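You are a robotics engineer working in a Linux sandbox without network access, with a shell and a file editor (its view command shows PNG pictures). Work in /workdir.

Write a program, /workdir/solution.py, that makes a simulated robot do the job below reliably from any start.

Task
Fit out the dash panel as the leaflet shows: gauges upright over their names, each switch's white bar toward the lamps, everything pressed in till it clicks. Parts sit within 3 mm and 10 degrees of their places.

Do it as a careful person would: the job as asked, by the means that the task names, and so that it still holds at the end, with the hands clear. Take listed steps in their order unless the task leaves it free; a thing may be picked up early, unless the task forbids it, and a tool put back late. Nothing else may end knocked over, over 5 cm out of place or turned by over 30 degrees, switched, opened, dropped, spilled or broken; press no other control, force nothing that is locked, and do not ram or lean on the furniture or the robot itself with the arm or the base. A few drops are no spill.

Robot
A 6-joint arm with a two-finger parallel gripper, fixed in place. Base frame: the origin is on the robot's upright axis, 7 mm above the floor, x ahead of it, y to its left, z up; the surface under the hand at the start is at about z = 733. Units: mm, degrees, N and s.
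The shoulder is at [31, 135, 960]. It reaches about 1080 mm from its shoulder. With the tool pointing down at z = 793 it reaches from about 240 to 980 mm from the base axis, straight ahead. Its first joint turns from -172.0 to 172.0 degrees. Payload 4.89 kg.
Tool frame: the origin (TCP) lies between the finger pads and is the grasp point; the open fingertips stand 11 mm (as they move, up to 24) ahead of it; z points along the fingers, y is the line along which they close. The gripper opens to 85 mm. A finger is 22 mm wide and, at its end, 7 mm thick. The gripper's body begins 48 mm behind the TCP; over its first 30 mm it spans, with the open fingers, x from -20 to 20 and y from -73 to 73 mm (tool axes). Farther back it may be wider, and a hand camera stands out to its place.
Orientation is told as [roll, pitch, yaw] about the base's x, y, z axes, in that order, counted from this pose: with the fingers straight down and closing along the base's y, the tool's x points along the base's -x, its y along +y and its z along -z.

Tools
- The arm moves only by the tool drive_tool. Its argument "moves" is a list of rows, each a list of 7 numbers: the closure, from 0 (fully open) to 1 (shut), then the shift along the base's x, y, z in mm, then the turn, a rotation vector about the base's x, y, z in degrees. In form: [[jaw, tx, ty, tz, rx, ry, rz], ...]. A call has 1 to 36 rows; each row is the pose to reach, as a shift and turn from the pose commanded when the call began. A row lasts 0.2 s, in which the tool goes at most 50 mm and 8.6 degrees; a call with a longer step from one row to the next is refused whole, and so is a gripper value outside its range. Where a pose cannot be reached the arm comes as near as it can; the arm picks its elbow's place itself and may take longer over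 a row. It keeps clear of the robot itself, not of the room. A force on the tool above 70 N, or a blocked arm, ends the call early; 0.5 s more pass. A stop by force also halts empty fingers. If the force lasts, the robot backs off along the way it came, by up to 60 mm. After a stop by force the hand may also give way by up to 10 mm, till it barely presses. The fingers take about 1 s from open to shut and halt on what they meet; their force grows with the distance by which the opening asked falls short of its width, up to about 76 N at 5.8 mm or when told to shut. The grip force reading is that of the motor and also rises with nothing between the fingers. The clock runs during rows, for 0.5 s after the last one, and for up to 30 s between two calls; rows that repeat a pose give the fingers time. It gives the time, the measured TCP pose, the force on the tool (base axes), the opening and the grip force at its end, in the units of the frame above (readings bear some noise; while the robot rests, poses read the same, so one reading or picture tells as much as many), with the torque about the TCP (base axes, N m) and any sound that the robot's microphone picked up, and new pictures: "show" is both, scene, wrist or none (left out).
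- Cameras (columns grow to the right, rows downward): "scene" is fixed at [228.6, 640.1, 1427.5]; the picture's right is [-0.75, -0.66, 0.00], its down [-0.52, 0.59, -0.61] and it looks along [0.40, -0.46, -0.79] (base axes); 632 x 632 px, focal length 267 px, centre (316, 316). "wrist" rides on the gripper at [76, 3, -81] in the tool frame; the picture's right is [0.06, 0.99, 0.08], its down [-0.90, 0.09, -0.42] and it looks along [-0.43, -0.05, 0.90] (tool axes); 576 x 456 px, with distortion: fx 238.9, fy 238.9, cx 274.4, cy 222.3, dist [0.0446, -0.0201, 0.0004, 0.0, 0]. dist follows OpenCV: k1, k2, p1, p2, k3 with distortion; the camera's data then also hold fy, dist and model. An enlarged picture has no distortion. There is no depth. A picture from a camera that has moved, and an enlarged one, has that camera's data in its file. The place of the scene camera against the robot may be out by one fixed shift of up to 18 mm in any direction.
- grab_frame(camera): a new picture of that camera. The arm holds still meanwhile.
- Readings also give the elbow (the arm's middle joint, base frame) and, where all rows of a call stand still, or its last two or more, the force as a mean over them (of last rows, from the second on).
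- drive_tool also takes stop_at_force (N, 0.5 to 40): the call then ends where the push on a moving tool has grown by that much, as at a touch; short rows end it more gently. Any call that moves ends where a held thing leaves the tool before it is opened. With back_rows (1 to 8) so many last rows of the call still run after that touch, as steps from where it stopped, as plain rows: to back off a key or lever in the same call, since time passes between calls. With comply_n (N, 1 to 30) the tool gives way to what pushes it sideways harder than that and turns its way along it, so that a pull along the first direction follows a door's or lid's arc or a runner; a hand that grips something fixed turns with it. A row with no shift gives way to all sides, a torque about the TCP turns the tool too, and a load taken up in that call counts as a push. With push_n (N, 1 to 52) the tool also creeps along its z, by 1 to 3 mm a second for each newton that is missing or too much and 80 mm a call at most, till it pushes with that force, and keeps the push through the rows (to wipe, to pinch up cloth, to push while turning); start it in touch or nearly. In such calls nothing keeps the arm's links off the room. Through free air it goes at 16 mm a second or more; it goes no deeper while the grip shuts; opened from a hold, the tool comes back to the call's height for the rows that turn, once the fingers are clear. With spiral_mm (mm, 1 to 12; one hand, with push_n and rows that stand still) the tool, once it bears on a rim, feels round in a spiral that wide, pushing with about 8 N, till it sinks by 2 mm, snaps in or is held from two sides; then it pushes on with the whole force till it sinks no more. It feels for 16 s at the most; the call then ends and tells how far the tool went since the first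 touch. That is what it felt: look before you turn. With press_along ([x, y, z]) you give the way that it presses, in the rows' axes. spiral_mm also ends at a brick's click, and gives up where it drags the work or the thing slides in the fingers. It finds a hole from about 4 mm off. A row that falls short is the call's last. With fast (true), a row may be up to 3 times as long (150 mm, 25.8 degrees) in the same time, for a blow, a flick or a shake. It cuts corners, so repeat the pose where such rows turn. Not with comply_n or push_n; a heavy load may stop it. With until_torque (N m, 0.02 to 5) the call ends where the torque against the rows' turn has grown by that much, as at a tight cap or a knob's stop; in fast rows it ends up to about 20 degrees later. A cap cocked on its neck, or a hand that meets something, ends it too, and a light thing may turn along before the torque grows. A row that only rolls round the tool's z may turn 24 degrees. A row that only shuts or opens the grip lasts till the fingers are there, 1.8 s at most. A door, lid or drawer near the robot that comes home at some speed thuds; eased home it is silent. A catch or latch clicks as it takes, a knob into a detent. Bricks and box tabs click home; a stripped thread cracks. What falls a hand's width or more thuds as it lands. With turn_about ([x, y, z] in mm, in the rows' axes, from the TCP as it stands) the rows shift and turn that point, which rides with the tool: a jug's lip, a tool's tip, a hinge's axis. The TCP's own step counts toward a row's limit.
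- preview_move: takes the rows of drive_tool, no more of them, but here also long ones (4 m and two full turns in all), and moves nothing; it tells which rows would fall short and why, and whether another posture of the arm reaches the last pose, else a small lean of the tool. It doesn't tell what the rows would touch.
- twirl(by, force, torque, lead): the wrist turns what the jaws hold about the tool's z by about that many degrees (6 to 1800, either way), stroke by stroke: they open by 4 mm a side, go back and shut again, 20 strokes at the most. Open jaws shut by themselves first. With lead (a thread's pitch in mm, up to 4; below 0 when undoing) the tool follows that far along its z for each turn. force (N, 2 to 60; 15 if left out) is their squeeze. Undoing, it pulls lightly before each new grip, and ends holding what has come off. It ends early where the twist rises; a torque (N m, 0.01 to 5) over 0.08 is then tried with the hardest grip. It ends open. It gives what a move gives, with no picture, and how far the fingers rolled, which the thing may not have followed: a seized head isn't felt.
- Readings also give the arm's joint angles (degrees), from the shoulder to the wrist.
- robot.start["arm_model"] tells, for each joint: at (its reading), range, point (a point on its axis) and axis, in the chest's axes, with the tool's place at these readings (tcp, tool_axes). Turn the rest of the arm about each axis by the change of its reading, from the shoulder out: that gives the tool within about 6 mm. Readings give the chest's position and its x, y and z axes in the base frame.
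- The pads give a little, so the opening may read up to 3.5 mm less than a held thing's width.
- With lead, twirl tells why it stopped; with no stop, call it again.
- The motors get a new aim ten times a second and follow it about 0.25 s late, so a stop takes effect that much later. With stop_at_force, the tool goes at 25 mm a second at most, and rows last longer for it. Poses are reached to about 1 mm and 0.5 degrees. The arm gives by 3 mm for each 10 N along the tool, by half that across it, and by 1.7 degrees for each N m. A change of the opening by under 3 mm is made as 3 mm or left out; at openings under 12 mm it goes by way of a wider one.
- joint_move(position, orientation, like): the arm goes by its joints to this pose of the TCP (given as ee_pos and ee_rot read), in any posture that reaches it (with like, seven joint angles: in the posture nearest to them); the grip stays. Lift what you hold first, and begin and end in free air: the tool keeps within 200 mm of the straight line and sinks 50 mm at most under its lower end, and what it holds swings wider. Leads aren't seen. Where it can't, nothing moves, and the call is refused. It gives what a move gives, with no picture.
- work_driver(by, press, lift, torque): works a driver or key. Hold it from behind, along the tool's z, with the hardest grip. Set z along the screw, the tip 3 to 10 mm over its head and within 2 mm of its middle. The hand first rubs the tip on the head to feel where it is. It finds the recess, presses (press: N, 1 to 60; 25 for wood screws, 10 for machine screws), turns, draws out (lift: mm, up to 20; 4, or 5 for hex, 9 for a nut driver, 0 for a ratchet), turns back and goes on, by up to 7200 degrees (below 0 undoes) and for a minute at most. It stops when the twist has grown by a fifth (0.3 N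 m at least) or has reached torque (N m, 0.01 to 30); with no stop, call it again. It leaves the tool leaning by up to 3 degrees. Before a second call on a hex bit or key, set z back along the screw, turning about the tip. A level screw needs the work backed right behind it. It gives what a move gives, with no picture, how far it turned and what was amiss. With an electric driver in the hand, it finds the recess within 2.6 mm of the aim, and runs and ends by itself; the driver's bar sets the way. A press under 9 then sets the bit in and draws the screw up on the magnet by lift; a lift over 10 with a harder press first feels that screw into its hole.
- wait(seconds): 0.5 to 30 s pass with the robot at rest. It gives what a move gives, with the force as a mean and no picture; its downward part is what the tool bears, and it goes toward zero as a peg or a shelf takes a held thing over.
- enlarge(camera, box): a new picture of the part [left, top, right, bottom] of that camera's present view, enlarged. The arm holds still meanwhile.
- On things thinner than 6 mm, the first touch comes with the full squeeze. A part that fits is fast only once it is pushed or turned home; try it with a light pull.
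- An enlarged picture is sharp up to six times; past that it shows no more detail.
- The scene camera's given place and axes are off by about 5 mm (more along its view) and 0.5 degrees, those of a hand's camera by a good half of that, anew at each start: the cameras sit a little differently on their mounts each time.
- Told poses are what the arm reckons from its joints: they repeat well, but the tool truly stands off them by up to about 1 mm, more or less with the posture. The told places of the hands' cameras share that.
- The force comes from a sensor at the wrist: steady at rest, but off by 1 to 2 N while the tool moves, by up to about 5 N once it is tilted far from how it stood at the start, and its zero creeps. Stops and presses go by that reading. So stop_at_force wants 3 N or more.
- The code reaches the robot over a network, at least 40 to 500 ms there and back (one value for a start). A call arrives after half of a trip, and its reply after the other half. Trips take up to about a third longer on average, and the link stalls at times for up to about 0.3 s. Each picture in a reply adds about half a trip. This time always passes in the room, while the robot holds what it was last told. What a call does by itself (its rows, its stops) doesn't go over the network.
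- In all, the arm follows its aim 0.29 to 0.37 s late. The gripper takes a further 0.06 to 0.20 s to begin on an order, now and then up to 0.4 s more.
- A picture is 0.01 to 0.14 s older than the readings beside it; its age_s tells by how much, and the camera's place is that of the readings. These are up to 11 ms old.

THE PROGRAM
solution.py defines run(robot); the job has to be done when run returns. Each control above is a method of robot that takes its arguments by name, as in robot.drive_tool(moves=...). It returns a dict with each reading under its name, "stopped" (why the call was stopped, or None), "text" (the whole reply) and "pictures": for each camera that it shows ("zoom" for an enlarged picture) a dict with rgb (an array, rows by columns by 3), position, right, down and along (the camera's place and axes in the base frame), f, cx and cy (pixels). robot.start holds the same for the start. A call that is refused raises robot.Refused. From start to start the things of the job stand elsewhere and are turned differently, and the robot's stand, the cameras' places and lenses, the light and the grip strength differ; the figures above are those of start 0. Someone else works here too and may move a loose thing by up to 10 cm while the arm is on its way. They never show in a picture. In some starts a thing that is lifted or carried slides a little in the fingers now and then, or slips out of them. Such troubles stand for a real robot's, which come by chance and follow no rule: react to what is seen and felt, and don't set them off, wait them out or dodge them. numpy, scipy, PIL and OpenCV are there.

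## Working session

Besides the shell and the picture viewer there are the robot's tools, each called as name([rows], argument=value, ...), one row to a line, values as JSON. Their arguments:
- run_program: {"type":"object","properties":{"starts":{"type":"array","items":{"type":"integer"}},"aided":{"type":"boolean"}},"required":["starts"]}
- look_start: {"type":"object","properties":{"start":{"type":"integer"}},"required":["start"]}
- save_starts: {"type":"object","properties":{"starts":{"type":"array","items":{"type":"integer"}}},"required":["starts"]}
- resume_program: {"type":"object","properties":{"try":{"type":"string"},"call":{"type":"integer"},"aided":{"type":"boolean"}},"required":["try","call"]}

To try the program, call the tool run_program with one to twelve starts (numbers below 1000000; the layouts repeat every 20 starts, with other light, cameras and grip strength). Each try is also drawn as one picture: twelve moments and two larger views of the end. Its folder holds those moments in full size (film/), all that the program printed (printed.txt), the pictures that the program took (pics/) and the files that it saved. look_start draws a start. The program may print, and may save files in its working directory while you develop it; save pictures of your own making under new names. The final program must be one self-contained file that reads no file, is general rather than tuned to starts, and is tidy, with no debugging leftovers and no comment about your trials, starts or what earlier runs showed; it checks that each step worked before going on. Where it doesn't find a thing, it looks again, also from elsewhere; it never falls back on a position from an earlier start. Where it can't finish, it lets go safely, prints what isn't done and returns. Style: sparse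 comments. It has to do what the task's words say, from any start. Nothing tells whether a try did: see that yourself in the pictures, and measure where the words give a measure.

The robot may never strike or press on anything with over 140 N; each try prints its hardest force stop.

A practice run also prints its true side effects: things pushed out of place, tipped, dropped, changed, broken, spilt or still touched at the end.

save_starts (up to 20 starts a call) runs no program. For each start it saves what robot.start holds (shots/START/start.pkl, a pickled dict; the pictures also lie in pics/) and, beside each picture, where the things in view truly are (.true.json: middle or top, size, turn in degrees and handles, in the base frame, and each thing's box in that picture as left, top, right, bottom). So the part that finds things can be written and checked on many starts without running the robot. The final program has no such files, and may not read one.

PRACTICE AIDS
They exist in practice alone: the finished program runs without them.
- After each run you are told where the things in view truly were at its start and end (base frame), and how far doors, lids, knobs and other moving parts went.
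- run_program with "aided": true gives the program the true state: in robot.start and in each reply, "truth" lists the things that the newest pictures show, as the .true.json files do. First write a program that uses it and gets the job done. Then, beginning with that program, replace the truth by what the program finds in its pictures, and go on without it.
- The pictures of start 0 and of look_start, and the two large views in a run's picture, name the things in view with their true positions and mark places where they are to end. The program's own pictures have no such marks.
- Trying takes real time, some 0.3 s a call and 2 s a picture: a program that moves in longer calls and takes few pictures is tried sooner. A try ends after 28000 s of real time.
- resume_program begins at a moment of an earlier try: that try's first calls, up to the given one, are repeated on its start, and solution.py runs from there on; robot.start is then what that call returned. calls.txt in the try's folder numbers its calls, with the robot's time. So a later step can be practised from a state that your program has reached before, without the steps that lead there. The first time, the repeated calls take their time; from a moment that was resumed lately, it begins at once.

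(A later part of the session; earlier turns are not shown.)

```bash
cd /workdir && ls && cat mk.sh && wc -l src/*.py && cat src/a_geom.py src/b_panel.py
```

```text
base.py
dev.py
drop.py
edit.py
exp1.py
exp2.py
exp3.py
exp_common.py
fitmodel.py
hook.py
lib.py
mk.sh
mont.py
p.py
pics
rec.py
runs
s2.sh
s3.sh
shots
showfit.py
sm.sh
solution.py
src
start0
summ.py
t1.py
t2.py
t3.py
t4.py
t5.py
t6.py
t7.py
t8.py
v
x1.py
#!/bin/bash
# mk.sh [final | extra files]
cd /workdir
if [ "$1" = final ]; then cat src/[a-z]_*.py > solution.py; else cat src/[a-z]_*.py rec.py hook.py "$@" > solution.py; fi
python -m pyflakes solution.py 2>/dev/null; python -c "import runpy;runpy.run_path('solution.py')"; wc -l solution.py
  210 src/a_geom.py
   90 src/b_panel.py
  193 src/c_parts.py
  175 src/d_see.py
   66 src/e_leaflet.py
  194 src/l_room.py
   94 src/m_arm.py
  257 src/n_bench.py
  268 src/o_job.py
 1547 total
"""Fits out the dash panel: gauges and lamps first, then switches and knobs."""
import itertools
from dataclasses import dataclass, replace
from functools import cache, cached_property

import cv2
import numpy as np
from scipy import ndimage
from scipy.optimize import least_squares, linear_sum_assignment
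from scipy.spatial import ConvexHull
from scipy.spatial.transform import Rotation

UP = np.array([0.0, 0.0, 1.0])


# ---------------------------------------------------------------- geometry

def rot_z(deg):
    c, s = np.cos(np.radians(deg)), np.sin(np.radians(deg))
    return np.array([[c, -s, 0], [s, c, 0], [0, 0, 1]])


def rot_y(deg):
    c, s = np.cos(np.radians(deg)), np.sin(np.radians(deg))
    return np.array([[c, 0, s], [0, 1, 0], [-s, 0, c]])


def wrap(deg):
    return (deg + 180.0) % 360.0 - 180.0


def heading(v):
    return float(np.degrees(np.arctan2(v[1], v[0])))


def direction(deg):
    return rot_z(deg)[:, 0]


def unit(v):
    return v / np.maximum(np.linalg.norm(v, axis=-1, keepdims=True), 1e-9)


def ramp(x, zero, one):
    return np.clip((x - zero) / (one - zero), 0, 1)


def at_height(p, z):
    return np.array([p[0], p[1], z], float)


def flat_dist(a, b):
    return float(np.hypot(a[0] - b[0], a[1] - b[1]))


def tip_reach(gap):
    """How far the fingertips stand ahead of the TCP: they swing on links as they close."""
    return float(np.sqrt(57.5 ** 2 - (gap / 2 - 5.6) ** 2)) - 33.2


def circle(x, y, radius, count):
    """Points on a circle and their outward normals."""
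    a = np.linspace(0, 2 * np.pi, count, endpoint=False)
    normals = np.stack([np.cos(a), np.sin(a), 0 * a], 1)
    return normals * radius + [x, y, 0], normals


def rectangle(x, y, width, depth, step, corner):
    """Points on the straight parts of a rectangle and their outward normals."""
    points, normals = [], []
    for n in np.array([[1, 0, 0], [-1, 0, 0], [0, 1, 0], [0, -1, 0]], float):
        out, half = (width / 2, depth / 2) if n[0] else (depth / 2, width / 2)
        half -= corner
        for t in np.linspace(-half, half, int(2 * half / step) + 1):
            points.append(n * out + np.cross(UP, n) * t + [x, y, 0])
            normals.append(n)
    return np.array(points), np.array(normals)


@dataclass
class Frame:
    """A level frame with a scale: the place of the panel or of a part."""
    origin: np.ndarray
    yaw: float
    scale: float = 1.0

    def to_base(self, local):
        return np.asarray(local, float) * self.scale @ rot_z(self.yaw).T + self.origin

    def to_local(self, points):
        return (np.asarray(points, float) - self.origin) @ rot_z(self.yaw) / self.scale

    def grid(self, width, depth, step):
        u = np.arange(-(width // (2 * step)), width // (2 * step) + 1) * step
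        v = np.arange(-(depth // (2 * step)), depth // (2 * step) + 1) * step
        uu, vv = np.meshgrid(u, v)
        return self.to_base(np.dstack([uu, vv, 0 * uu]))


class View:
    """A picture of the hand's camera. mount corrects the camera's place on the hand."""

    def __init__(self, picture, mount=np.zeros(6)):
        self.picture = picture
        self.rgb = np.asarray(picture["rgb"])
        self.focal = np.array([picture["f"], picture.get("fy", picture["f"])], float)
        self.centre = np.array([picture["cx"], picture["cy"]], float) - 0.5
        self.dist = np.array(picture.get("dist", np.zeros(5)), float)
        u, _, vt = np.linalg.svd(np.array([picture[k] for k in ("right", "down", "along")], float).T)
        self.position = np.array(picture["position"], float) + picture["hand"][1] @ mount[:3]
        self.axes = u @ vt @ Rotation.from_rotvec(mount[3:], degrees=True).as_matrix()

    @cached_property
    def image(self):
        return cv2.GaussianBlur(self.rgb.astype(np.float32), (0, 0), 0.5)

    @cached_property
    def paleness(self):
        return float(np.percentile(self.rgb[::4, ::4].min(-1), 65))

    def project(self, points):
        p = (np.asarray(points, float) - self.position) @ self.axes
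        depth = np.maximum(p[..., 2], 1e-3)
        x, y = p[..., 0] / depth, p[..., 1] / depth
        k1, k2, p1, p2, k3 = self.dist
        r2 = x * x + y * y
        gain = 1 + r2 * (k1 + r2 * (k2 + r2 * k3))
        xy = np.stack([x * gain + 2 * p1 * x * y + p2 * (r2 + 2 * x * x),
                       y * gain + 2 * p2 * x * y + p1 * (r2 + 2 * y * y)], -1)
        return np.where(np.asarray(r2 < 2.2)[..., None], xy * self.focal + self.centre, -1e3)

    def rays(self, pixels):
        """Directions of pixels in the camera's own axes."""
        xy = ((np.asarray(pixels, float) - self.centre) / self.focal).reshape(-1, 1, 2)
        xy = cv2.undistortPoints(xy, np.eye(3), self.dist).reshape(-1, 2)
        return np.column_stack([xy, np.ones(len(xy))])

    def meet_level(self, rays, z):
        d = rays @ self.axes.T
        return self.position + d * ((z - self.position[2]) / d[:, 2])[:, None]

    def cast(self, points, z):
        """Where the lines of sight through the points meet a level."""
        ray = points - self.position
        return self.position + ray * (z - self.position[2]) / ray[..., 2:]

    def sees(self, points):
        """Whether points lie inside the picture and not behind the gripper."""
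        px = self.project(points)
        seen = ((px > 1) & (px < np.array(self.rgb.shape[1::-1]) - 2)).all(-1)
        tcp, axes, gap = self.picture["hand"]
        eye = (self.position - tcp) @ axes
        ray = (np.asarray(points, float) - tcp) @ axes - eye
        tip = tip_reach(gap) + 3
        for x, inner, outer, end in ((12, 2, 16, tip), (-12, 2, 16, tip), (20, 14, 35, -27)):
            share = (x - eye[0]) / np.minimum(ray[..., 0], -1e-6)
            y, z = np.abs(eye[1] + share * ray[..., 1]), eye[2] + share * ray[..., 2]
            finger = (y > gap / 2 - inner) & (y < gap / 2 + outer) & (z < end)
            seen &= ~((finger | (z < -35)) & (share < 1))
        return seen

    def sample(self, points):
        """Colours at a two-dimensional array of points."""
        px = self.project(points).astype(np.float32)
        return cv2.remap(self.image, px[..., 0], px[..., 1], cv2.INTER_LINEAR,
                         borderMode=cv2.BORDER_REPLICATE)

    def pixel_size(self, point):
        return float((point - self.position) @ self.axes[:, 2] / self.focal[0])

    def profiles(self, points, normals, tangents, offsets):
        """Colours along each normal, averaged a little sideways."""
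        lines = points[:, None] + normals[:, None] * offsets[:, None]
        side = tangents[:, None] * 0.7
        return np.mean([self.sample(lines + k * side) for k in (-1, 0, 1)], 0)


def strongest(strength, offsets):
    """Offset and height of the inner peak of each row; the height is 0 where there is none."""
    inner = strength[:, 1:-1]
    peaks = np.where((inner >= strength[:, :-2]) & (inner > strength[:, 2:]), inner, 0)
    rows, k = np.arange(len(strength)), peaks.argmax(1) + 1
    a, b, c = (strength[rows, k + i] for i in (-1, 0, 1))
    fine = np.clip(0.5 * (a - c) / np.minimum(a - 2 * b + c, -1e-9), -0.5, 0.5)
    return offsets[k] + fine * (offsets[1] - offsets[0]), peaks.max(1)


def edge_field(image, floor):
    """Edge directions of a colour image as doubled angles, of length near 1 on clear edges."""
    level = cv2.GaussianBlur(np.log(image + 15), (0, 0), 0.7)
    gx, gy = cv2.Sobel(level, -1, 1, 0) / 8, cv2.Sobel(level, -1, 0, 1) / 8
    xx, yy, xy = (gx * gx).sum(2), (gy * gy).sum(2), (gx * gy).sum(2)
    return np.dstack([xx - yy, 2 * xy]) / (xx + yy + floor ** 2)[..., None]


def slide_mean(image, cells, weights=1.0):
    """For each cell of the image, the weighted mean over a pattern of cells round it."""
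    half = int(np.abs(cells[:, :2]).max()) + 2
    kernel = np.zeros((2 * half + 1, 2 * half + 1), np.float32)
    cols, rows = (np.round(cells[:, :2]).astype(int) + half).T
    np.add.at(kernel, (rows, cols), weights / len(cells))
    return cv2.filter2D(image, -1, kernel, borderType=cv2.BORDER_CONSTANT)


def edge_match(field, cells, normals):
    """How well an outline, given in cells, fits the edges at each cell."""
    nx, ny = normals[:, 0], normals[:, 1]
    return slide_mean(field[..., 0], cells, nx * nx - ny * ny) + slide_mean(field[..., 1], cells, 2 * nx * ny)


# ---------------------------------------------------------------- the panel

# Nominal sizes in mm. Panel frame: x to the reader's right, y toward the gauges, z = 0 on its face.
PANEL_SIZE = (340.0, 200.0)
PANEL_HEIGHT = 66.0
GAUGE_SEATS = [(78.0 * i, 50.0) for i in (-1.5, -0.5, 0.5, 1.5)]
LAMP_SEATS = [(56.0 * i, -19.0) for i in (-1.5, -0.5, 0.5, 1.5)]
SWITCH_SEATS = [(46.0 * i, -67.0) for i in (-2, -1, 0, 1, 2)]
KNOB_SEATS = [(-142.0, -60.0), (142.0, -60.0)]
SEATS = GAUGE_SEATS + LAMP_SEATS + SWITCH_SEATS + KNOB_SEATS
GAUGE_HOLE, LAMP_HOLE, SWITCH_HOLE = 52.4, 16.0, (19.4, 28.4)
SPINDLE_HEIGHT = 16.0
ROUGH_FACE_Z = 803.0


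def panel_edges():
    """Points on the edges of the panel's face, with normals that point away from the wood."""
    holes = [circle(*s, GAUGE_HOLE / 2, 40) for s in GAUGE_SEATS]
    holes += [circle(*s, LAMP_HOLE / 2, 16) for s in LAMP_SEATS]
    holes += [rectangle(*s, *SWITCH_HOLE, 3.0, 2.5) for s in SWITCH_SEATS]
    points, normals = rectangle(0, 0, *PANEL_SIZE, 6.0, 18.0)
    return (np.vstack([p for p, _ in holes] + [points]),
            np.vstack([-n for _, n in holes] + [normals]))


def spot_panel(view):
    """The best rough place of the panel in one picture, and its score."""
    step = 2.5
    ahead = view.meet_level(view.rays([view.centre * [1, 0.8]]), ROUGH_FACE_Z)[0]
    grid = Frame(ahead, 0.0).grid(1100, 1100, step)
    field = edge_field(view.sample(grid), 0.04) * view.sees(grid)[..., None]
    field = cv2.GaussianBlur(field, (0, 0), 0.7)
    points, normals = panel_edges()

    def match(yaw, scale):
        turn = rot_z(yaw).T
        score = edge_match(field, points @ turn * scale / step, normals @ turn)
        cell = np.unravel_index(score.argmax(), score.shape)
        return float(score[cell]), Frame(grid[cell], yaw, scale)

    facing = heading(ahead) - 90
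    tries = [match(facing + a, s) for a in range(-75, 76, 3) for s in (0.92, 0.98, 1.04, 1.1)]
    best = [frame for _, frame in sorted(tries, key=lambda t: -t[0])[:3]]
    return max((match(f.yaw + a, f.scale + s) for f in best for a in (-1, 0, 1) for s in (-0.02, 0, 0.02)),
               key=lambda t: t[0])


def find_panel_edges(view, panel, reach):
    """Indices of the edge points found within reach, and the rays on which they are seen."""
    points, normals = panel_edges()
    points, normals = panel.to_base(points), normals @ rot_z(panel.yaw).T
    offsets = np.arange(-reach - 1, reach + 1.01, 0.25)
    colours = view.profiles(points, normals, np.cross(UP, normals), offsets)
    slope = ndimage.gaussian_filter1d(colours, 2.0, axis=1, order=1, mode="nearest") * 4
    shift, height = strongest(np.linalg.norm(slope, axis=2)[:, 3:-3], offsets[3:-3])
    sight = view.position - points
    wall = (sight * normals).sum(1) / sight[:, 2]
    # A wall that shows as a thin strip blurs into the edge above it.
    usable = ((wall < 0) | (wall > 0.12 * (reach + 2))) & (height > 3) & view.sees(points)
    index = np.flatnonzero(usable)
    found = points + normals * shift[:, None]
    return index, view.rays(view.project(found))[index]


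def fit_panel(pictures, panel, mount, reaches, free_mount):
    """Fits the panel, and if asked the camera's mount, to the pictures.

    Also gives the share of the found edge points that agree with the fit.
    """
    points, normals = panel_edges()
    first = np.r_[panel.origin, panel.yaw, panel.scale, mount]
    # With the hand upright, pictures cannot tell the camera's height on it from the panel's.
    slack = np.array([100, 100, 20, 30, 0.3, 4, 4, 0, 0.5, 0.5, 0.5]) * (free_mount | np.isin(range(11), (0, 1, 3, 4)))

    def misfit(change, edges):
        x = first + change * slack
        frame, out = Frame(x[:3], x[3], x[4]), []
        for picture, (index, rays) in zip(pictures, edges):
            local = frame.to_local(View(picture, x[5:]).meet_level(rays, x[2]))
            out.append(((local - points[index]) * normals[index]).sum(1))
        return np.concatenate(out + [0.2 * change])

    x, change = first, np.zeros(11)
    for reach in reaches:
        edges = [find_panel_edges(View(p, x[5:]), Frame(x[:3], x[3], x[4]), reach) for p in pictures]
        fit = least_squares(misfit, change, args=(edges,), loss="cauchy", f_scale=reach / 5, ftol=1e-4)
        x, change = first + fit.x * slack, fit.x
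    return Frame(x[:3], x[3], x[4]), x[5:], float(np.mean(np.abs(fit.fun) < 0.5))
```

```bash
cd /workdir && cat src/c_parts.py src/d_see.py
```

```text
# ---------------------------------------------------------------- the parts

def lathe(*profile):
    """Corners of a round solid, from (radius, height) pairs."""
    return np.vstack([circle(0, 0, r, 28)[0] + UP * z for r, z in profile])


def slab(width, length, low, high, rise=0.0):
    return np.array([(i * width / 2, j * length / 2, z) for i in (-1, 1) for j in (-1, 1)
                     for z in (low, high + rise * (j > 0))])


class Kind:
    """A kind of part at nominal size: convex solids on a foot at the origin, and prints on top.

    Its own y points to the top of a dial or to the bar of a switch. sunk is the depth of the foot
    under the panel's face when fitted, grip is the height of the fingertips over the foot, and
    lies lists the (tilt, spin) in which it may end up when it falls. fallen is what it looks like then.
    """

    def __init__(self, name, colour, sunk, grip, lies, solids, prints=()):
        self.name, self.colour, self.sunk, self.grip, self.lies = name, colour, sunk, grip, lies
        self.corners = np.vstack([corners for corners, _ in solids])
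        self.width, self.length, self.height = np.ptp(self.corners, axis=0)
        self.round, self.fallen = all(paint == colour for _, _, paint in prints), self
        self.planes, edges, spots = [], [], []
        spread = np.random.default_rng(0)
        for corners, paint in solids:
            hull = ConvexHull(corners)
            self.planes.append(np.unique(hull.equations.round(5), axis=0))
            for face, (triangle, normal) in enumerate(zip(corners[hull.simplices], hull.equations[:, :3])):
                area = np.linalg.norm(np.cross(*(triangle[1:] - triangle[0]))) / 2
                count = int(area / (self.width / 7) ** 2 + spread.random()) if paint else 0
                spots += [(p, normal, paint) for p in spread.dirichlet([1, 1, 1], count) @ triangle]
                for k, other in enumerate(hull.neighbors[face]):
                    if other > face and normal @ hull.equations[other, :3] < 0.9999:
                        edges += self.edge(*np.delete(triangle, k, 0), normal, hull.equations[other, :3])
        for border, inside, paint in prints:
            for a, b in zip(border, np.roll(border, 1, 0)):
                edges += self.edge(a, b, UP, UP)
            spots += [(p, UP, paint) for p in inside]
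        self.edges = np.array(edges).transpose(1, 0, 2)
        self.spots, self.spot_normals, self.paints = (np.array(column) for column in zip(*spots))

    def __str__(self):
        return f"{self.colour} {self.name}"

    @staticmethod
    def edge(a, b, normal, other):
        length = np.linalg.norm(b - a)
        count = max(1, round(length / 2.2))
        return [(a + (b - a) * (i + 0.5) / count, (b - a) / length, normal, other) for i in range(count)]

    def hidden(self, points, eye):
        hidden = np.zeros(len(points), bool)
        for planes in self.planes:
            outside = points @ planes[:, :3].T + planes[:, 3] + 0.05
            rate = (eye - points) @ planes[:, :3].T + 1e-9
            enter = np.where(rate < 0, -outside / rate, 0).max(1, initial=0)
            hidden |= enter < np.where(rate > 0, -outside / rate, 1).min(1)
        return hidden

    def outline(self, eye):
        """Points and tangents of the edges that show from the eye."""
        points, tangents, first, second = self.edges
        sight = unit(eye - points)
        a, b, bend = (first * sight).sum(1), (second * sight).sum(1), (first * second).sum(1)
        index = np.flatnonzero((a * b < 0) | ((a > 0.1) & (b > 0.1) & ((bend < 0.75) | (bend > 0.9999))))
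        index = index[~self.hidden(points[index], eye)]
        curved = ((bend > 0.75) & (bend < 0.9999))[index, None]
        return points[index], np.where(curved, unit(np.cross((first + second)[index], sight[index])), tangents[index])

    def surface(self, eye):
        """Points and paints of the surface that shows from the eye."""
        index = np.flatnonzero((unit(eye - self.spots) * self.spot_normals).sum(1) > 0.3)
        index = index[~self.hidden(self.spots[index], eye)]
        return self.spots[index], self.paints[index]


def gauge_kind(colour, can):
    def arc(y, radius, first, last, count):
        return np.array([direction(a) * radius + [0, y, can + 10.5] for a in np.linspace(first, last, count)])

    body = lathe((23.4, 0), (25.2, 1.8), (25.2, can))
    bezel = lathe((29, can), (29, can + 8), (27.2, can + 10.5))
    dial = arc(0, 25.1, 0, 350, 36), np.vstack([arc(0, r, 170, 370, 12) for r in (20.5, 23)]), "white"
    band = (np.vstack([arc(-5, 13.5, 41, 139, 10), arc(-5, 24.7, 139, 41, 16)]),
            np.vstack([arc(-5, r, 47, 125, 10) for r in (16, 18.5)]), colour)
    blank = dial[0], np.vstack([arc(0, r, 0, 340, r) for r in (6, 14, 22)]), "steel"
    lies = [(tilt, 0) for tilt in (30, 57, 84, 115, 145, 180)]
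    kind = Kind("gauge", colour, can, can + 1.2, lies, [(body, None), (bezel, None)], [dial, band])
    kind.fallen = Kind("gauge", "steel", can, can + 1.2, lies, [(body, "steel"), (bezel, None)], [blank])
    return kind


def lamp_kind(colour):
    dome = lathe((9.9, 24), (9.9, 31.5), (8.6, 34.2), (5, 36), (1, 36.6))
    return Kind("lamp", colour, 20, 21.5, [(tilt, 0) for tilt in (28, 55, 81, 112, 145)],
                [(lathe((7.5, 0), (7.5, 20)), colour), (lathe((10.5, 20), (10.5, 24)), None), (dome, colour)])


def switch_kind(colour):
    def on_rocker(xs, ys):
        return np.array([(x, y, 30.7 + 0.2 * y) for x, y in zip(xs, ys)])

    solids = [(slab(18, 27, 0, 19), colour), (slab(24, 33.5, 19, 27), colour), (slab(18, 26, 27, 28.1, 5.2), colour)]
    bar = on_rocker((-7, 7, 7, -7), (5, 5, 11, 11)), on_rocker(range(-5, 6), [7, 9] * 6), "white"
    lies = [(169, 90), *itertools.product((25, 52, 81, 112), (0, 90, 180, -90))]
    return Kind("switch", colour, 19, 20.5, lies, solids, [bar])


GAUGES = [gauge_kind(*sort) for sort in (("yellow", 30), ("red", 34), ("blue", 38), ("green", 42))]
LAMPS = [lamp_kind(colour) for colour in ("orange", "red", "blue", "green")]
SWITCHES = [switch_kind(colour) for colour in ("black", "red")]
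KNOB = Kind("knob", "cream", -3, 6, [(tilt, 0) for tilt in (30, 58, 84, 120, 150, 180)],
            [(lathe((8.4, 0), (8.4, 8)), "cream"), (lathe((12.5, 8), (12.5, 19), (5, 20.6)), "cream")])
KINDS = GAUGES + LAMPS + SWITCHES + [KNOB]
# The block that holds the lamps.
RACK_WIDTH, RACK_HEIGHT, RACK_PITCH, LAMP_BURIED = 60.0, 20.0, 50.0, 12.0


@dataclass(eq=False)
class Part:
    """A part, or the place for one. buried is how much of it stands hidden in a hole."""
    kind: Kind
    foot: np.ndarray
    axes: np.ndarray
    scale: float
    buried: float = 0.0
    score: float = 0.0

    @property
    def yaw(self):
        return heading(self.axes[:, 0])

    @property
    def tilt(self):
        return float(np.degrees(np.arccos(np.clip(self.axes[2, 2], -1, 1))))

    @property
    def middle(self):
        return self.to_base(UP * self.kind.height / 2)

    @property
    def head(self):
        return self.to_base(UP * (self.kind.grip + self.kind.height) / 2)

    @property
    def size(self):
        return max(self.kind.length, self.kind.height) * self.scale

    @property
    def corners(self):
        return self.to_base(self.kind.corners)

    @property
    def looks(self):
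        return self.kind.fallen if self.tilt > 22 else self.kind

    @property
    def bottom(self):
        return float(self.corners[:, 2].min())

    def to_base(self, local):
        return local * self.scale @ self.axes.T + self.foot

    def to_local(self, points):
        return (points - self.foot) @ self.axes / self.scale

    def moved(self, shift=0.0, turn=np.eye(3), about=None):
        about = self.middle if about is None else about
        return replace(self, foot=about + turn @ (self.foot - about) + shift, axes=turn @ self.axes)

    def resting_on(self, z):
        return self.moved(UP * (z - self.bottom))

    def outline(self, view):
        points, tangents = self.looks.outline(self.to_local(view.position))
        out = points[:, 2] >= self.buried
        return self.to_base(points[out]), tangents[out] @ self.axes.T

    def surface(self, view):
        points, paints = self.looks.surface(self.to_local(view.position))
        out = points[:, 2] >= self.buried
        return self.to_base(points[out]), paints[out]

    def halo(self, view):
        """Points that show just outside the part."""
        sight = unit(view.position - self.middle)
        ring = unit(np.cross(circle(0, 0, 1, 24)[1], sight))
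        return self.middle + ring * (((self.corners - self.middle) @ ring.T).max(0) + 3)[:, None]


# ---------------------------------------------------------------- seeing the parts

# Hue, its spread and the least saturation of each paint.
HUES = {"red": (-2, 19, 0.3), "orange": (32, 15, 0.38), "yellow": (47, 18, 0.36),
        "green": (125, 45, 0.15), "blue": (220, 40, 0.25)}


def find_part_edges(view, part, reach):
    """For each edge point in sight: the point, its normal, the offset of the edge seen, and its contrast."""
    points, tangents = part.outline(view)
    seen = view.sees(points)
    points, tangents = points[seen], tangents[seen]
    if not seen.any():
        return points, tangents, np.zeros(0), np.zeros(0)
    normals = unit(np.cross(tangents, view.position - points))
    step = max(view.pixel_size(part.middle) / 2, 0.12)
    offsets = np.arange(-int(reach / step) - 5, int(reach / step) + 6) * step
    level = np.sqrt(with_sheen(view.profiles(points, normals, tangents, offsets), part.looks))
    slope = ndimage.gaussian_filter1d(level, 1.6, axis=1, order=1, mode="nearest")
    contrast = 7 * np.linalg.norm(slope, axis=2) / (1 + (offsets / reach) ** 2)
    return points, normals, *strongest(contrast[:, 3:-3], offsets[3:-3])


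def fit_part(views, part, reaches, slack, axes=np.eye(3)):
    """Moves the part onto the edges seen. slack limits its shifts (mm) and turns (degrees) along axes."""
    slack = np.r_[slack[:3], np.radians(slack[3:])]
    total = np.zeros(6)
    for reach in reaches:
        found = [find_part_edges(view, part, reach) for view in views]
        points, normals, offset, contrast = (np.concatenate(column) for column in zip(*found))
        effect = np.hstack([normals @ axes, np.cross(points - part.middle, normals) @ axes]) * slack
        change = np.zeros(6)
        for spread in reach * np.array([1, 0.5, 0.25, 0.25]):
            weight = np.minimum(contrast / 2, 1) / (1 + ((offset - effect @ change) / spread) ** 2)
            weighted = effect.T * weight
            change = np.linalg.solve(weighted @ effect + np.eye(6), weighted @ offset - total)
        total += change
        step = change * slack
        part = part.moved(axes @ step[:3], Rotation.from_rotvec(axes @ step[3:]).as_matrix())
    return part


def paint_map(rgb, paint, usual):
    """How much each colour is that paint, from 0 to 1. usual is the paleness of the background."""
    hue, saturation, value = cv2.split(cv2.cvtColor(rgb, cv2.COLOR_RGB2HSV))
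    if paint in HUES:
        middle, spread, least = HUES[paint]
        return ramp(np.abs(wrap(hue - middle)), spread + 4, spread - 4) * ramp(saturation, least, least + 0.12)
    if paint == "black":
        return ramp(saturation, 0.26, 0.14) * ramp(value, 135, 100)
    if paint == "steel":
        return ramp(rgb[..., 2] / (rgb[..., 0] + 1), 0.83, 0.95) * ramp(saturation, 0.4, 0.3)
    return ramp(rgb.min(-1) / usual, 1.0, 1.3) * ramp(saturation, 0.38, 0.24)


def with_sheen(rgb, looks):
    """Bare steel may be as bright as the wood round it, so it gets a channel of its own."""
    return np.dstack([rgb, 15 + 40 * paint_map(rgb, "steel", None)]) if looks.colour == "steel" else rgb


def paint_score(shares, spilt):
    """Joins the shares of the part's paints that show in their places, less what spills round it."""
    return np.maximum((np.prod(np.abs(shares), 0) ** (1 / len(shares)) if shares else 0.5) - spilt * 0.7, 0.1)


def edge_support(view, part):
    """The share of the part's outline on which a close-up shows an edge."""
    _, _, offset, contrast = find_part_edges(view, part, 1.5)
    if len(contrast) <= 0.4 * len(part.outline(view)[0]):
        return 0.0
    return float((ramp(contrast, 0.25, 0.7) * ramp(np.abs(offset), 1.1, 0.5)).mean())


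def judge(view, part):
    """How well a close-up bears the part out, from 0 to 1."""
    def share(where, paint):
        return paint_map(view.sample(where[None]), paint, view.paleness).mean()

    points, paints = part.surface(view)
    shares = [share(points[paints == paint], paint) for paint in set(paints)]
    return edge_support(view, part) * float(paint_score(shares, share(part.halo(view), part.looks.colour)))


class Patch:
    """A piece of a picture, redrawn on a level plane."""

    def __init__(self, view, centre, size):
        self.view, self.centre, self.step = view, centre, size / 30
        self.grid = Frame(centre, 0.0).grid(2.6 * size, 2.6 * size, self.step)
        rgb = view.sample(self.grid)
        seen = view.sees(self.grid)[..., None]
        self.near = np.linalg.norm(self.grid - centre, axis=2) < 0.6 * size
        self.paint = cache(lambda paint: paint_map(rgb, paint, view.paleness))
        self.edges = cache(lambda looks: cv2.GaussianBlur(edge_field(with_sheen(rgb, looks), 0.04) * seen, (0, 0), 0.6))

    def cells(self, points):
        return (self.view.cast(points, self.centre[2]) - self.centre)[:, :2] / self.step

    def match(self, part):
        """The part, shifted to where it fits best."""
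        points, tangents = part.outline(self.view)
        cells = self.cells(points)
        edges = edge_match(self.edges(part.looks), cells, unit(self.cells(points + tangents) - cells)[:, ::-1] * [1, -1])
        points, paints = part.surface(self.view)
        shares = [slide_mean(self.paint(p), self.cells(points[paints == p])) for p in set(paints)]
        spilt = slide_mean(self.paint(part.looks.colour), self.cells(part.halo(self.view)))
        score = edges * paint_score(shares, spilt) * self.near
        cell = np.unravel_index(score.argmax(), score.shape)
        return replace(part, foot=part.foot + self.grid[cell] - self.centre, score=float(score[cell]))


def match_poses(view, kind, scale, point, level, fallen):
    """Each way in which a part seen at about this point may stand, or lie, on the level."""
    standing = Part(kind, point, np.eye(3), scale, LAMP_BURIED * (kind.name == "lamp" and not fallen))
    centre = view.cast(point, level + 0.6 * standing.size)
    patch, poses = Patch(view, centre, standing.size), []
    for tilt, spin in [(0, 0)] + kind.lies * fallen:
        alike = tilt == 180 or (kind.round and not tilt)
        for yaw in range(0, 1 if alike else 360, 15):
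            part = replace(standing, axes=rot_z(yaw) @ rot_y(tilt) @ rot_z(spin))
            poses.append(patch.match(part.moved(centre - part.middle).resting_on(level)))
    return poses


def crossing(views, points):
    """Where the lines of sight through these points come nearest to each other."""
    sights = [unit(point - view.position) for view, point in zip(views, points)]
    across = [np.eye(3) - np.outer(s, s) for s in sights]
    return np.linalg.solve(sum(across), sum(a @ view.position for a, view in zip(across, views)))


def identify(views, guess, levels):
    """The pose of a part in close-ups from two sides. levels are the (height, buried) where it may stand."""
    level = guess.middle[2] - 0.6 * guess.size
    matches = zip(*[match_poses(view, guess.kind, guess.scale, guess.middle, level, True) for view in views])
    matches = sorted(matches, key=lambda pair: -sum(p.score for p in pair))
    sight = np.mean([view.position for view in views], 0) - guess.middle
    fits = []
    for rank, pair in enumerate([next(pair for pair in matches if not pair[0].tilt)] + matches[:120]):
        if rank > 8 and (fits[0].score > 0.52 or not 0.22 < max(p.score for p in fits) < 0.66):
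            break
        tips, spins = 10 * (rank > 0), 10 * (not pair[0].looks.round)
        free = pair[0].moved(crossing(views, [p.head for p in pair]) - pair[0].head)
        free = fit_part(views, free, (3, 2, 1.2), [9, 9, 9, tips, tips, spins], free.axes)
        height, buried = min(levels, key=lambda level: abs(level[0] - free.bottom))
        rested = free.moved(sight * (height - free.bottom) / sight[2])
        rested.buried = buried * (free.tilt < UPRIGHT)
        rested = fit_part(views, rested, (2, 1.2, 0.8), [9, 9, 0, 0, 0, max(tips, spins)])
        for part, trust in ((rested, 1), (free, 0.8)):
            fits.append(replace(part, score=trust * np.mean([judge(view, part) for view in views])))
    upright, best = (max(some, key=lambda p: p.score) for some in (fits[:2], fits))
    return upright if best.tilt < UPRIGHT or upright.score > 0.88 * best.score else best


def follow_slide(view, part, yaw):
    """The held part as a close-up shows it; it can only have slid along the pads, which face across yaw."""
    axes, rolls = rot_z(yaw), 10 * (part.kind.name == "gauge")
    still = fit_part([view], part, (1.2, 0.8), [0.4, 0.4, 0.4, 0, 0, rolls], axes)
    support = edge_support(view, still)
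    slid = [fit_part([view], part.moved(axes @ [x, 0, z], axes @ rot_y(tip) @ axes.T, part.head),
                     (3, 2, 1.2, 0.8), [2, 0.4, 2, 0, 6, rolls], axes)
            for x, z, tip in ((0, 0, 0), (4, 0, 0), (-4, 0, 0), (0, -5, 0), (0, 0, 12), (0, 0, -12))]
    best = max(slid, key=lambda p: edge_support(view, p))
    return best if edge_support(view, best) > 1.3 * support + 0.05 else replace(part, axes=still.axes)


def paint_peaks(view, grid, allowed, paint):
    """The places on the grid where a paint stands out most."""
    amount = paint_map(view.sample(grid), paint, view.paleness)
    step = np.linalg.norm(grid[0, 1] - grid[0, 0])
    lump = cv2.GaussianBlur(amount, (0, 0), 6 / step) - cv2.GaussianBlur(amount, (0, 0), 20 / step)
    peaks = (lump == ndimage.maximum_filter(lump, int(24 / step))) & (lump > 0.08) & allowed
    return grid[peaks][np.argsort(-lump[peaks])]
```

```bash
cd /workdir && cat src/e_leaflet.py src/l_room.py src/m_arm.py
```

```text
# ---------------------------------------------------------------- the leaflet

PLAN_DISCS = np.float32(GAUGE_SEATS + KNOB_SEATS)
# The plan's scale and its place from the middle of the sheet's foot, in widths of the sheet.
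PLAN_SCALE, PLAN_MIDDLE = 0.001097, (0.24, 0.163)
SHEET_SLOPE = np.radians(61)


def on_sheet(plan_points):
    across, up = np.moveaxis(np.asarray(plan_points) * PLAN_SCALE + PLAN_MIDDLE, -1, 0)
    return np.stack([across, up * np.cos(SHEET_SLOPE), up * np.sin(SHEET_SLOPE)], -1)


def disc_patterns(view):
    """The pixels of each set of pale discs that lie like the four dials and the two knobs."""
    value = view.image.max(2)
    pattern = PLAN_DISCS @ [1, -1j]
    pattern = (pattern - pattern[0]) / (pattern[3] - pattern[0])
    for level in range(80, 200, 12):
        blobs, _ = cv2.findContours((value > level).astype(np.uint8), cv2.RETR_LIST, cv2.CHAIN_APPROX_NONE)
        moments = [cv2.moments(cv2.convexHull(blob)) for blob in blobs if cv2.contourArea(blob, True) < -10]
        centres = np.array([(m["m10"] + 1j * m["m01"]) / m["m00"] for m in moments])
        radii = np.sqrt([m["m00"] / np.pi for m in moments])
        for a, b in itertools.permutations(np.flatnonzero(radii > 4), 2):
            span = centres[b] - centres[a]
            if 6.5 * max(radii[[a, b]]) < abs(span) < 14 * min(radii[[a, b]]):
                misses = np.abs(centres[a] + span * pattern[:, None] - centres)
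                if misses.min(1).max() < 0.17 * abs(span):
                    found = centres[misses.argmin(1)]
                    yield np.column_stack([found.real, found.imag])


def find_sheet(view, panel, table):
    """The frame of the leaflet: at the middle of its foot, and scaled by its width."""
    def sheet(x):
        return Frame(at_height(x, table), x[2], x[3])

    def misfit(x, pixels):
        return (view.project(sheet(x).to_base(on_sheet(PLAN_DISCS))) - pixels).ravel()

    guess = np.r_[panel.to_base([0, 170, 0])[:2], panel.yaw, 420]
    fits = [least_squares(misfit, guess, args=(pixels,)) for pixels in disc_patterns(view)]
    fits = [fit for fit in fits if np.abs(fit.fun).max() < 1.5 and 300 < fit.x[3] < 560]
    return sheet(min(fits, key=lambda fit: fit.cost).x) if fits else None


def read_plan(view, sheet):
    """The kind of part that the plan shows at each seat, or None if its colours are not clear."""
    def colours(places, up):
        points = np.array(places, float)[:, None] + circle(0, up, 3, 12)[0][:, :2]
        return view.sample(sheet.to_base(on_sheet(points))).mean(1)

    def tints(places, up):
        paper = np.median(colours([(x, 110) for x in range(-180, 181, 30)], 0), 0)
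        return cv2.cvtColor(colours(places, up)[None] / paper, cv2.COLOR_RGB2HSV)[0, :, :2].T

    order = []
    for kinds, (hue, saturation) in ((GAUGES, tints(GAUGE_SEATS, 14)), (LAMPS, tints(LAMP_SEATS, 0))):
        cost = np.abs(wrap(hue[:, None] - [HUES[kind.colour][0] for kind in kinds]))
        rows, columns = linear_sum_assignment(cost ** 2)
        if cost[rows, columns].max() > 40 or saturation.min() < 0.15:
            return None
        order += [kinds[i] for i in columns]
    return order + [SWITCHES[int(saturation > 0.3)] for saturation in tints(SWITCH_SEATS, -4)[1]] + [KNOB] * 2


# ---------------------------------------------------------------- room for the hand

SHOULDER_OUT, SHOULDER_Z, WRIST_ASIDE = 60.0, 960.0, 121.0
ARM_LENGTH, WRIST_LINK, HAND_LENGTH = 817.0, 100.0, 242.0
CAMERA = np.array([-76.0, 0.0, 81.0])
OPEN_BY, RELEASE_BY = 13.0, 8.0
LEANS = (0, 8, 15, -15, 22, -22, 29, -29, 36, -36, -45, -52, -60)
UPRIGHT = 10.0


@dataclass
class Pose:
    """The hand's pose. At yaw 0 its camera looks along x; a positive lean tips the fingers that way."""
    tcp: np.ndarray
    yaw: float
    lean: float = 0.0

    @staticmethod
    def of(tcp, turn):
        return Pose(tcp, heading(turn[:, 1]) - 90, float(np.degrees(np.arctan2(turn[2, 0], turn[2, 2]))))

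    @property
    def turn(self):
        return rot_z(self.yaw) @ rot_y(-self.lean)

    def shifted(self, by):
        return replace(self, tcp=self.tcp + by)

    def raised(self, by):
        return self.shifted(UP * by)

    def wrist(self):
        """The bearing of the arm, and the places of its last two joints."""
        back = self.turn[:, 2]
        last = self.tcp + back * HAND_LENGTH
        bearing = heading(last) - np.degrees(np.arcsin(WRIST_ASIDE / max(np.hypot(*last[:2]), WRIST_ASIDE)))
        return bearing, last - WRIST_LINK * unit(np.cross(direction(bearing + 90), back)), last

    def spare_reach(self):
        bearing, joint, _ = self.wrist()
        return ARM_LENGTH - np.hypot(joint @ direction(bearing) - SHOULDER_OUT, joint[2] - SHOULDER_Z)

    def twist(self):
        return wrap(self.yaw - self.wrist()[0])

    def reachable(self, lift=110):
        return abs(self.twist()) < 165 and min(self.spare_reach(), self.raised(lift).spare_reach()) > 6

    def hull(self, gap):
        """Points on the outside of the fingers, the gripper, its camera and the wrist."""
        half, tip = gap / 2, tip_reach(gap)
        rings = [(11, half, -tip), (11, half + 7, -tip), (11, half + 14, 17 - tip), (11, half + 17, 32 - tip),
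                 (14, half + 33, 45 - tip), (20, 73, 48), (20, 36, 48), (38, 40, 80), (20, 73, 90), (45, 45, 150)]
        points = [(i * x, j * y, z) for x, y, z in rings for i in (-1, 0, 1) for j in (-1, 1)]
        points += [(x, y, z) for x, z in ((-55, 85), (-80, 72), (-100, 66), (-115, 95)) for y in (-45, -15, 15, 45)]
        bearing, joint, last = self.wrist()
        ball = 60 * np.vstack([np.eye(3), -np.eye(3)])
        return np.vstack([np.array(points) @ self.turn.T + self.tcp, last + ball, joint + ball,
                          joint - WRIST_ASIDE * direction(bearing + 90) + ball])


def path_through(poses, step):
    """Poses along straight lines, turning the way that the wrist allows."""
    nodes = [np.r_[p.tcp, p.wrist()[0] + p.twist(), p.lean] for p in poses]
    path = []
    for a, b in zip(nodes, nodes[1:]):
        count = int(max(np.linalg.norm((b - a)[:3]) / step, np.linalg.norm((b - a)[3:]) / 7.5)) + 1
        path += [Pose(n[:3], *n[3:]) for n in np.linspace(a, b, count + 1)[1:]]
    return path


@dataclass
class Block:
    """An upright obstacle with rounded corners. Its top may rise along its own y."""
    top: np.ndarray
    yaw: float
    width: float
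    length: float
    radius: float = 0.0
    slope: float = 0.0

    @staticmethod
    def round(part):
        lying = UPRIGHT < part.tilt < 175
        yaw = heading(part.axes[:, 2]) if lying else part.yaw
        corners = part.corners @ rot_z(yaw)
        low, high = corners.min(0), corners.max(0)
        width, length, _ = high - low
        radius = 0 if lying or part.kind.name == "switch" else min(width, length) / 2
        return Block(rot_z(yaw) @ at_height((low + high) / 2, high[2]), yaw, width, length, radius)

    def distances(self, points):
        local = (points - self.top) @ rot_z(self.yaw)
        out = np.abs(local[..., :2]) - [self.width / 2 - self.radius, self.length / 2 - self.radius]
        side = np.linalg.norm(np.maximum(out, 0), axis=-1) + np.minimum(out.max(-1), 0) - self.radius
        above = (local[..., 2] - self.slope * local[..., 1]) / np.hypot(1, self.slope)
        return np.where((side > 0) & (above > 0), np.hypot(side, above), np.maximum(side, above))

    def hides(self, point, eye):
        return self.distances(np.linspace(point, eye, 60)).min() < 0


def clearance(points, blocks):
    """The least distance of the points from those blocks that reach up to them."""
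    low = points[:, 2].min()
    return min([b.distances(points).min() for b in blocks if b.slope or b.top[2] > low], default=100.0)


def width_across(part, yaw):
    return float(np.ptp(part.corners @ direction(yaw + 90)))


def middle_across(part, yaw):
    return float((part.corners @ direction(yaw + 90)).min() + width_across(part, yaw) / 2)


def grip_options(part):
    """Where the lowest corner of the fingertips may go, at which yaw of the hand, and at what cost."""
    if part.tilt < UPRIGHT:
        step = 90 if part.kind.name == "switch" else 10
        return [(part.to_base(UP * part.kind.grip), part.yaw + turn, 0) for turn in range(0, 360, step)]
    places = (part.head, 15 if part.tilt > 175 else 180, 0), (part.middle, 15, 6), (2 * part.middle - part.head, 180, 9)
    return [(at_height(place, max(place[2] - depth, part.bottom + 1.5)), heading(part.axes[:, 2]) + turn, cost + more)
            for place, step, cost in places for depth, more in ((12, 0), (2, 3)) for turn in range(0, 360, step)]


def grip_pose(part, low, yaw, lean):
    ahead, across, back = Pose(low, yaw, lean).turn.T
    slide = np.clip(lean / 5, -5, 5)
    tips = low + UP * (11 - abs(slide)) * abs(ahead[2]) + ahead * slide
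    tips += across * (middle_across(part, yaw) - tips @ across)
    return Pose(tips + back * tip_reach(width_across(part, yaw)), yaw, lean)


def pitch(held):
    """The lean of the hand at which a held part stands upright."""
    return float(np.degrees(np.arctan2(held.axes[0, 2], held.axes[2, 2])))


def crosswise(held):
    return abs(held.axes[1, 2]) > 0.35


def in_hand(pose, part):
    """The part in the hand's axes, as the fingers square it up."""
    held = replace(part, foot=(part.foot - pose.tcp) @ pose.turn, axes=pose.turn.T @ part.axes, buried=0)
    if not crosswise(held):
        tip = rot_y(pitch(held))
        held = held.moved(turn=tip @ rot_z(heading(tip.T @ held.axes[:, 0])) @ held.axes.T, about=held.head)
    return held.moved([0, -middle_across(held, 0), 0])


def in_room(pose, held):
    return replace(held, foot=pose.tcp + pose.turn @ held.foot, axes=pose.turn @ held.axes)


def seat_pose(held, seat):
    """Lamps and knobs have no right way round, so the hand may face the panel with them."""
    yaw = seat.yaw + 90 if seat.kind.round else Pose.of(seat.foot, seat.axes @ held.axes.T).yaw
    pose = Pose(seat.foot, yaw, pitch(held))
    return pose.shifted(-pose.turn @ held.foot)


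def resting_leans(held, lean):
    """The leans in which a held part can be put down, best first, each with the turns that it will still need."""
    wanted = [] if crosswise(held) else [(wrap(pitch(held) - tilt), int(tilt != 0)) for tilt in (0, 90, -90)]
    low, high = min(LEANS), max(LEANS)
    return [(float(np.clip(a, low, high)), turns) for a, turns in wanted if low - 3 <= a <= high + 3] + [(lean, 2)]


def choose_grip(part, seat, blocks, shunned=()):
    """The best grip for putting the part into the seat or, with no seat, for standing it up; and its merit."""
    best, best_merit = None, -100.0
    for (low, yaw, cost), lean in itertools.product(grip_options(part), LEANS):
        cost += abs(lean) / 8 + 8 * sum(abs(wrap(2 * (yaw - other))) < 50 for other in shunned)
        if 10 - cost < best_merit:
            continue
        grip = grip_pose(part, low, yaw, lean)
        held, width = in_hand(grip, part), width_across(part, yaw)
        stops = [(grip, width + OPEN_BY)]
        if seat:
            stops.append((seat_pose(held, seat), width + RELEASE_BY))
        else:
            end, turns = resting_leans(held, lean)[0]
            cost += 8 * turns + (end / 30) ** 2
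        cost += max(abs(pose.twist()) for pose, _ in stops) / 60
        if 10 - cost > best_merit and width < FULL_GAP - 8 and all(pose.reachable() for pose, _ in stops):
            room = min(clearance(pose.hull(gap), blocks) for pose, gap in stops)
            merit = min(room, 6) + min(room, 15) / 4 + 2 * min(room, 0) - cost
            if room > -3 and merit > best_merit:
                best, best_merit = grip, merit
    return best, best_merit


# ---------------------------------------------------------------- the arm

FULL_GAP = 85.0
TOOL_DOWN = np.diag([-1.0, 1.0, -1.0])


class Arm:
    def __init__(self, robot):
        self.robot = robot
        self.reply = robot.start
        self.jaw = 0.0
        self.clicks = 0
        self.wide = None

    @property
    def position(self):
        return np.array(self.reply["ee_pos"], float)

    @property
    def turn(self):
        return Rotation.from_euler("xyz", self.reply["ee_rot"], degrees=True).as_matrix()

    @property
    def pose(self):
        return Pose.of(self.position, self.turn)

    @property
    def gap(self):
        return float(self.reply["finger_gap"])

    @property
    def hand(self):
        return self.position, self.turn @ TOOL_DOWN, self.gap

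    @property
    def force(self):
        return np.array(self.reply.get("mean force", self.reply["wrist_force"]), float)

    def listen(self, reply):
        """Counts the parts that have clicked home, less those that popped out again."""
        heard = str(reply.get("heard", ""))
        self.clicks += heard.count("snap") + heard.count("click") - heard.count("pop")
        return reply

    def drive(self, rows, gap=None, **options):
        """Runs the rows; true if they ran to their end."""
        if gap is not None:
            self.jaw = float(np.clip(1 - gap / FULL_GAP, 0, 1))
        moves = [[self.jaw] + [float(v) for v in row] for row in rows]
        self.reply = self.listen(self.robot.drive_tool(moves=moves, **options))
        return not self.reply["stopped"]

    def move(self, *poses, gap=None, step=45.0, **options):
        path = path_through([self.pose, *poses], step)
        while path:
            here, turn = self.position, self.turn
            leg = list(itertools.takewhile(lambda p: abs(p.yaw - path[0].yaw) < 150, path[:36]))
            path = path[len(leg):]
            rows = [np.r_[p.tcp - here, Rotation.from_matrix(p.turn @ turn.T).as_rotvec(degrees=True)] for p in leg]
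            if not self.drive(rows, gap, **options):
                return False
        return True

    def settle(self, pose):
        for _ in range(3):
            twist = Rotation.from_matrix(pose.turn @ self.turn.T).magnitude()
            if flat_dist(pose.tcp, self.position) < 0.5 and np.degrees(twist) < 0.8:
                break
            self.move(pose)

    def shift(self, by, step=45.0, rest=0, **options):
        count = int(np.linalg.norm(by) / step) + 1
        rows = [np.r_[np.asarray(by, float) * (i + 1) / count, 0, 0, 0] for i in range(count)]
        return self.drive(rows + rows[-1:] * rest, **options)

    def set_gap(self, gap):
        self.drive(np.zeros((2, 6)), gap)

    def picture(self):
        self.wide = dict(self.listen(self.robot.grab_frame(camera="wrist"))["pictures"]["wrist"], hand=self.hand)
        return self.wide

    def close_up(self, point, span):
        """An enlarged picture that shows about span mm round the point."""
        view, (tcp, axes, _) = View(self.wide), self.wide["hand"]
        point = axes @ self.hand[1].T @ (point - self.position) + tcp
        size = np.array(view.rgb.shape[1::-1])
        share = span * view.focal[0] / ((point - view.position) @ view.axes[:, 2]) / size[1]
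        half = size * np.clip(share, 1 / 6, 0.9) / 2
        middle = np.clip(view.project(point), half, size - half)
        box = [int(v) for v in np.r_[middle - half, middle + half]]
        return dict(self.listen(self.robot.enlarge(camera="wrist", box=box))["pictures"]["zoom"], hand=self.hand)
```

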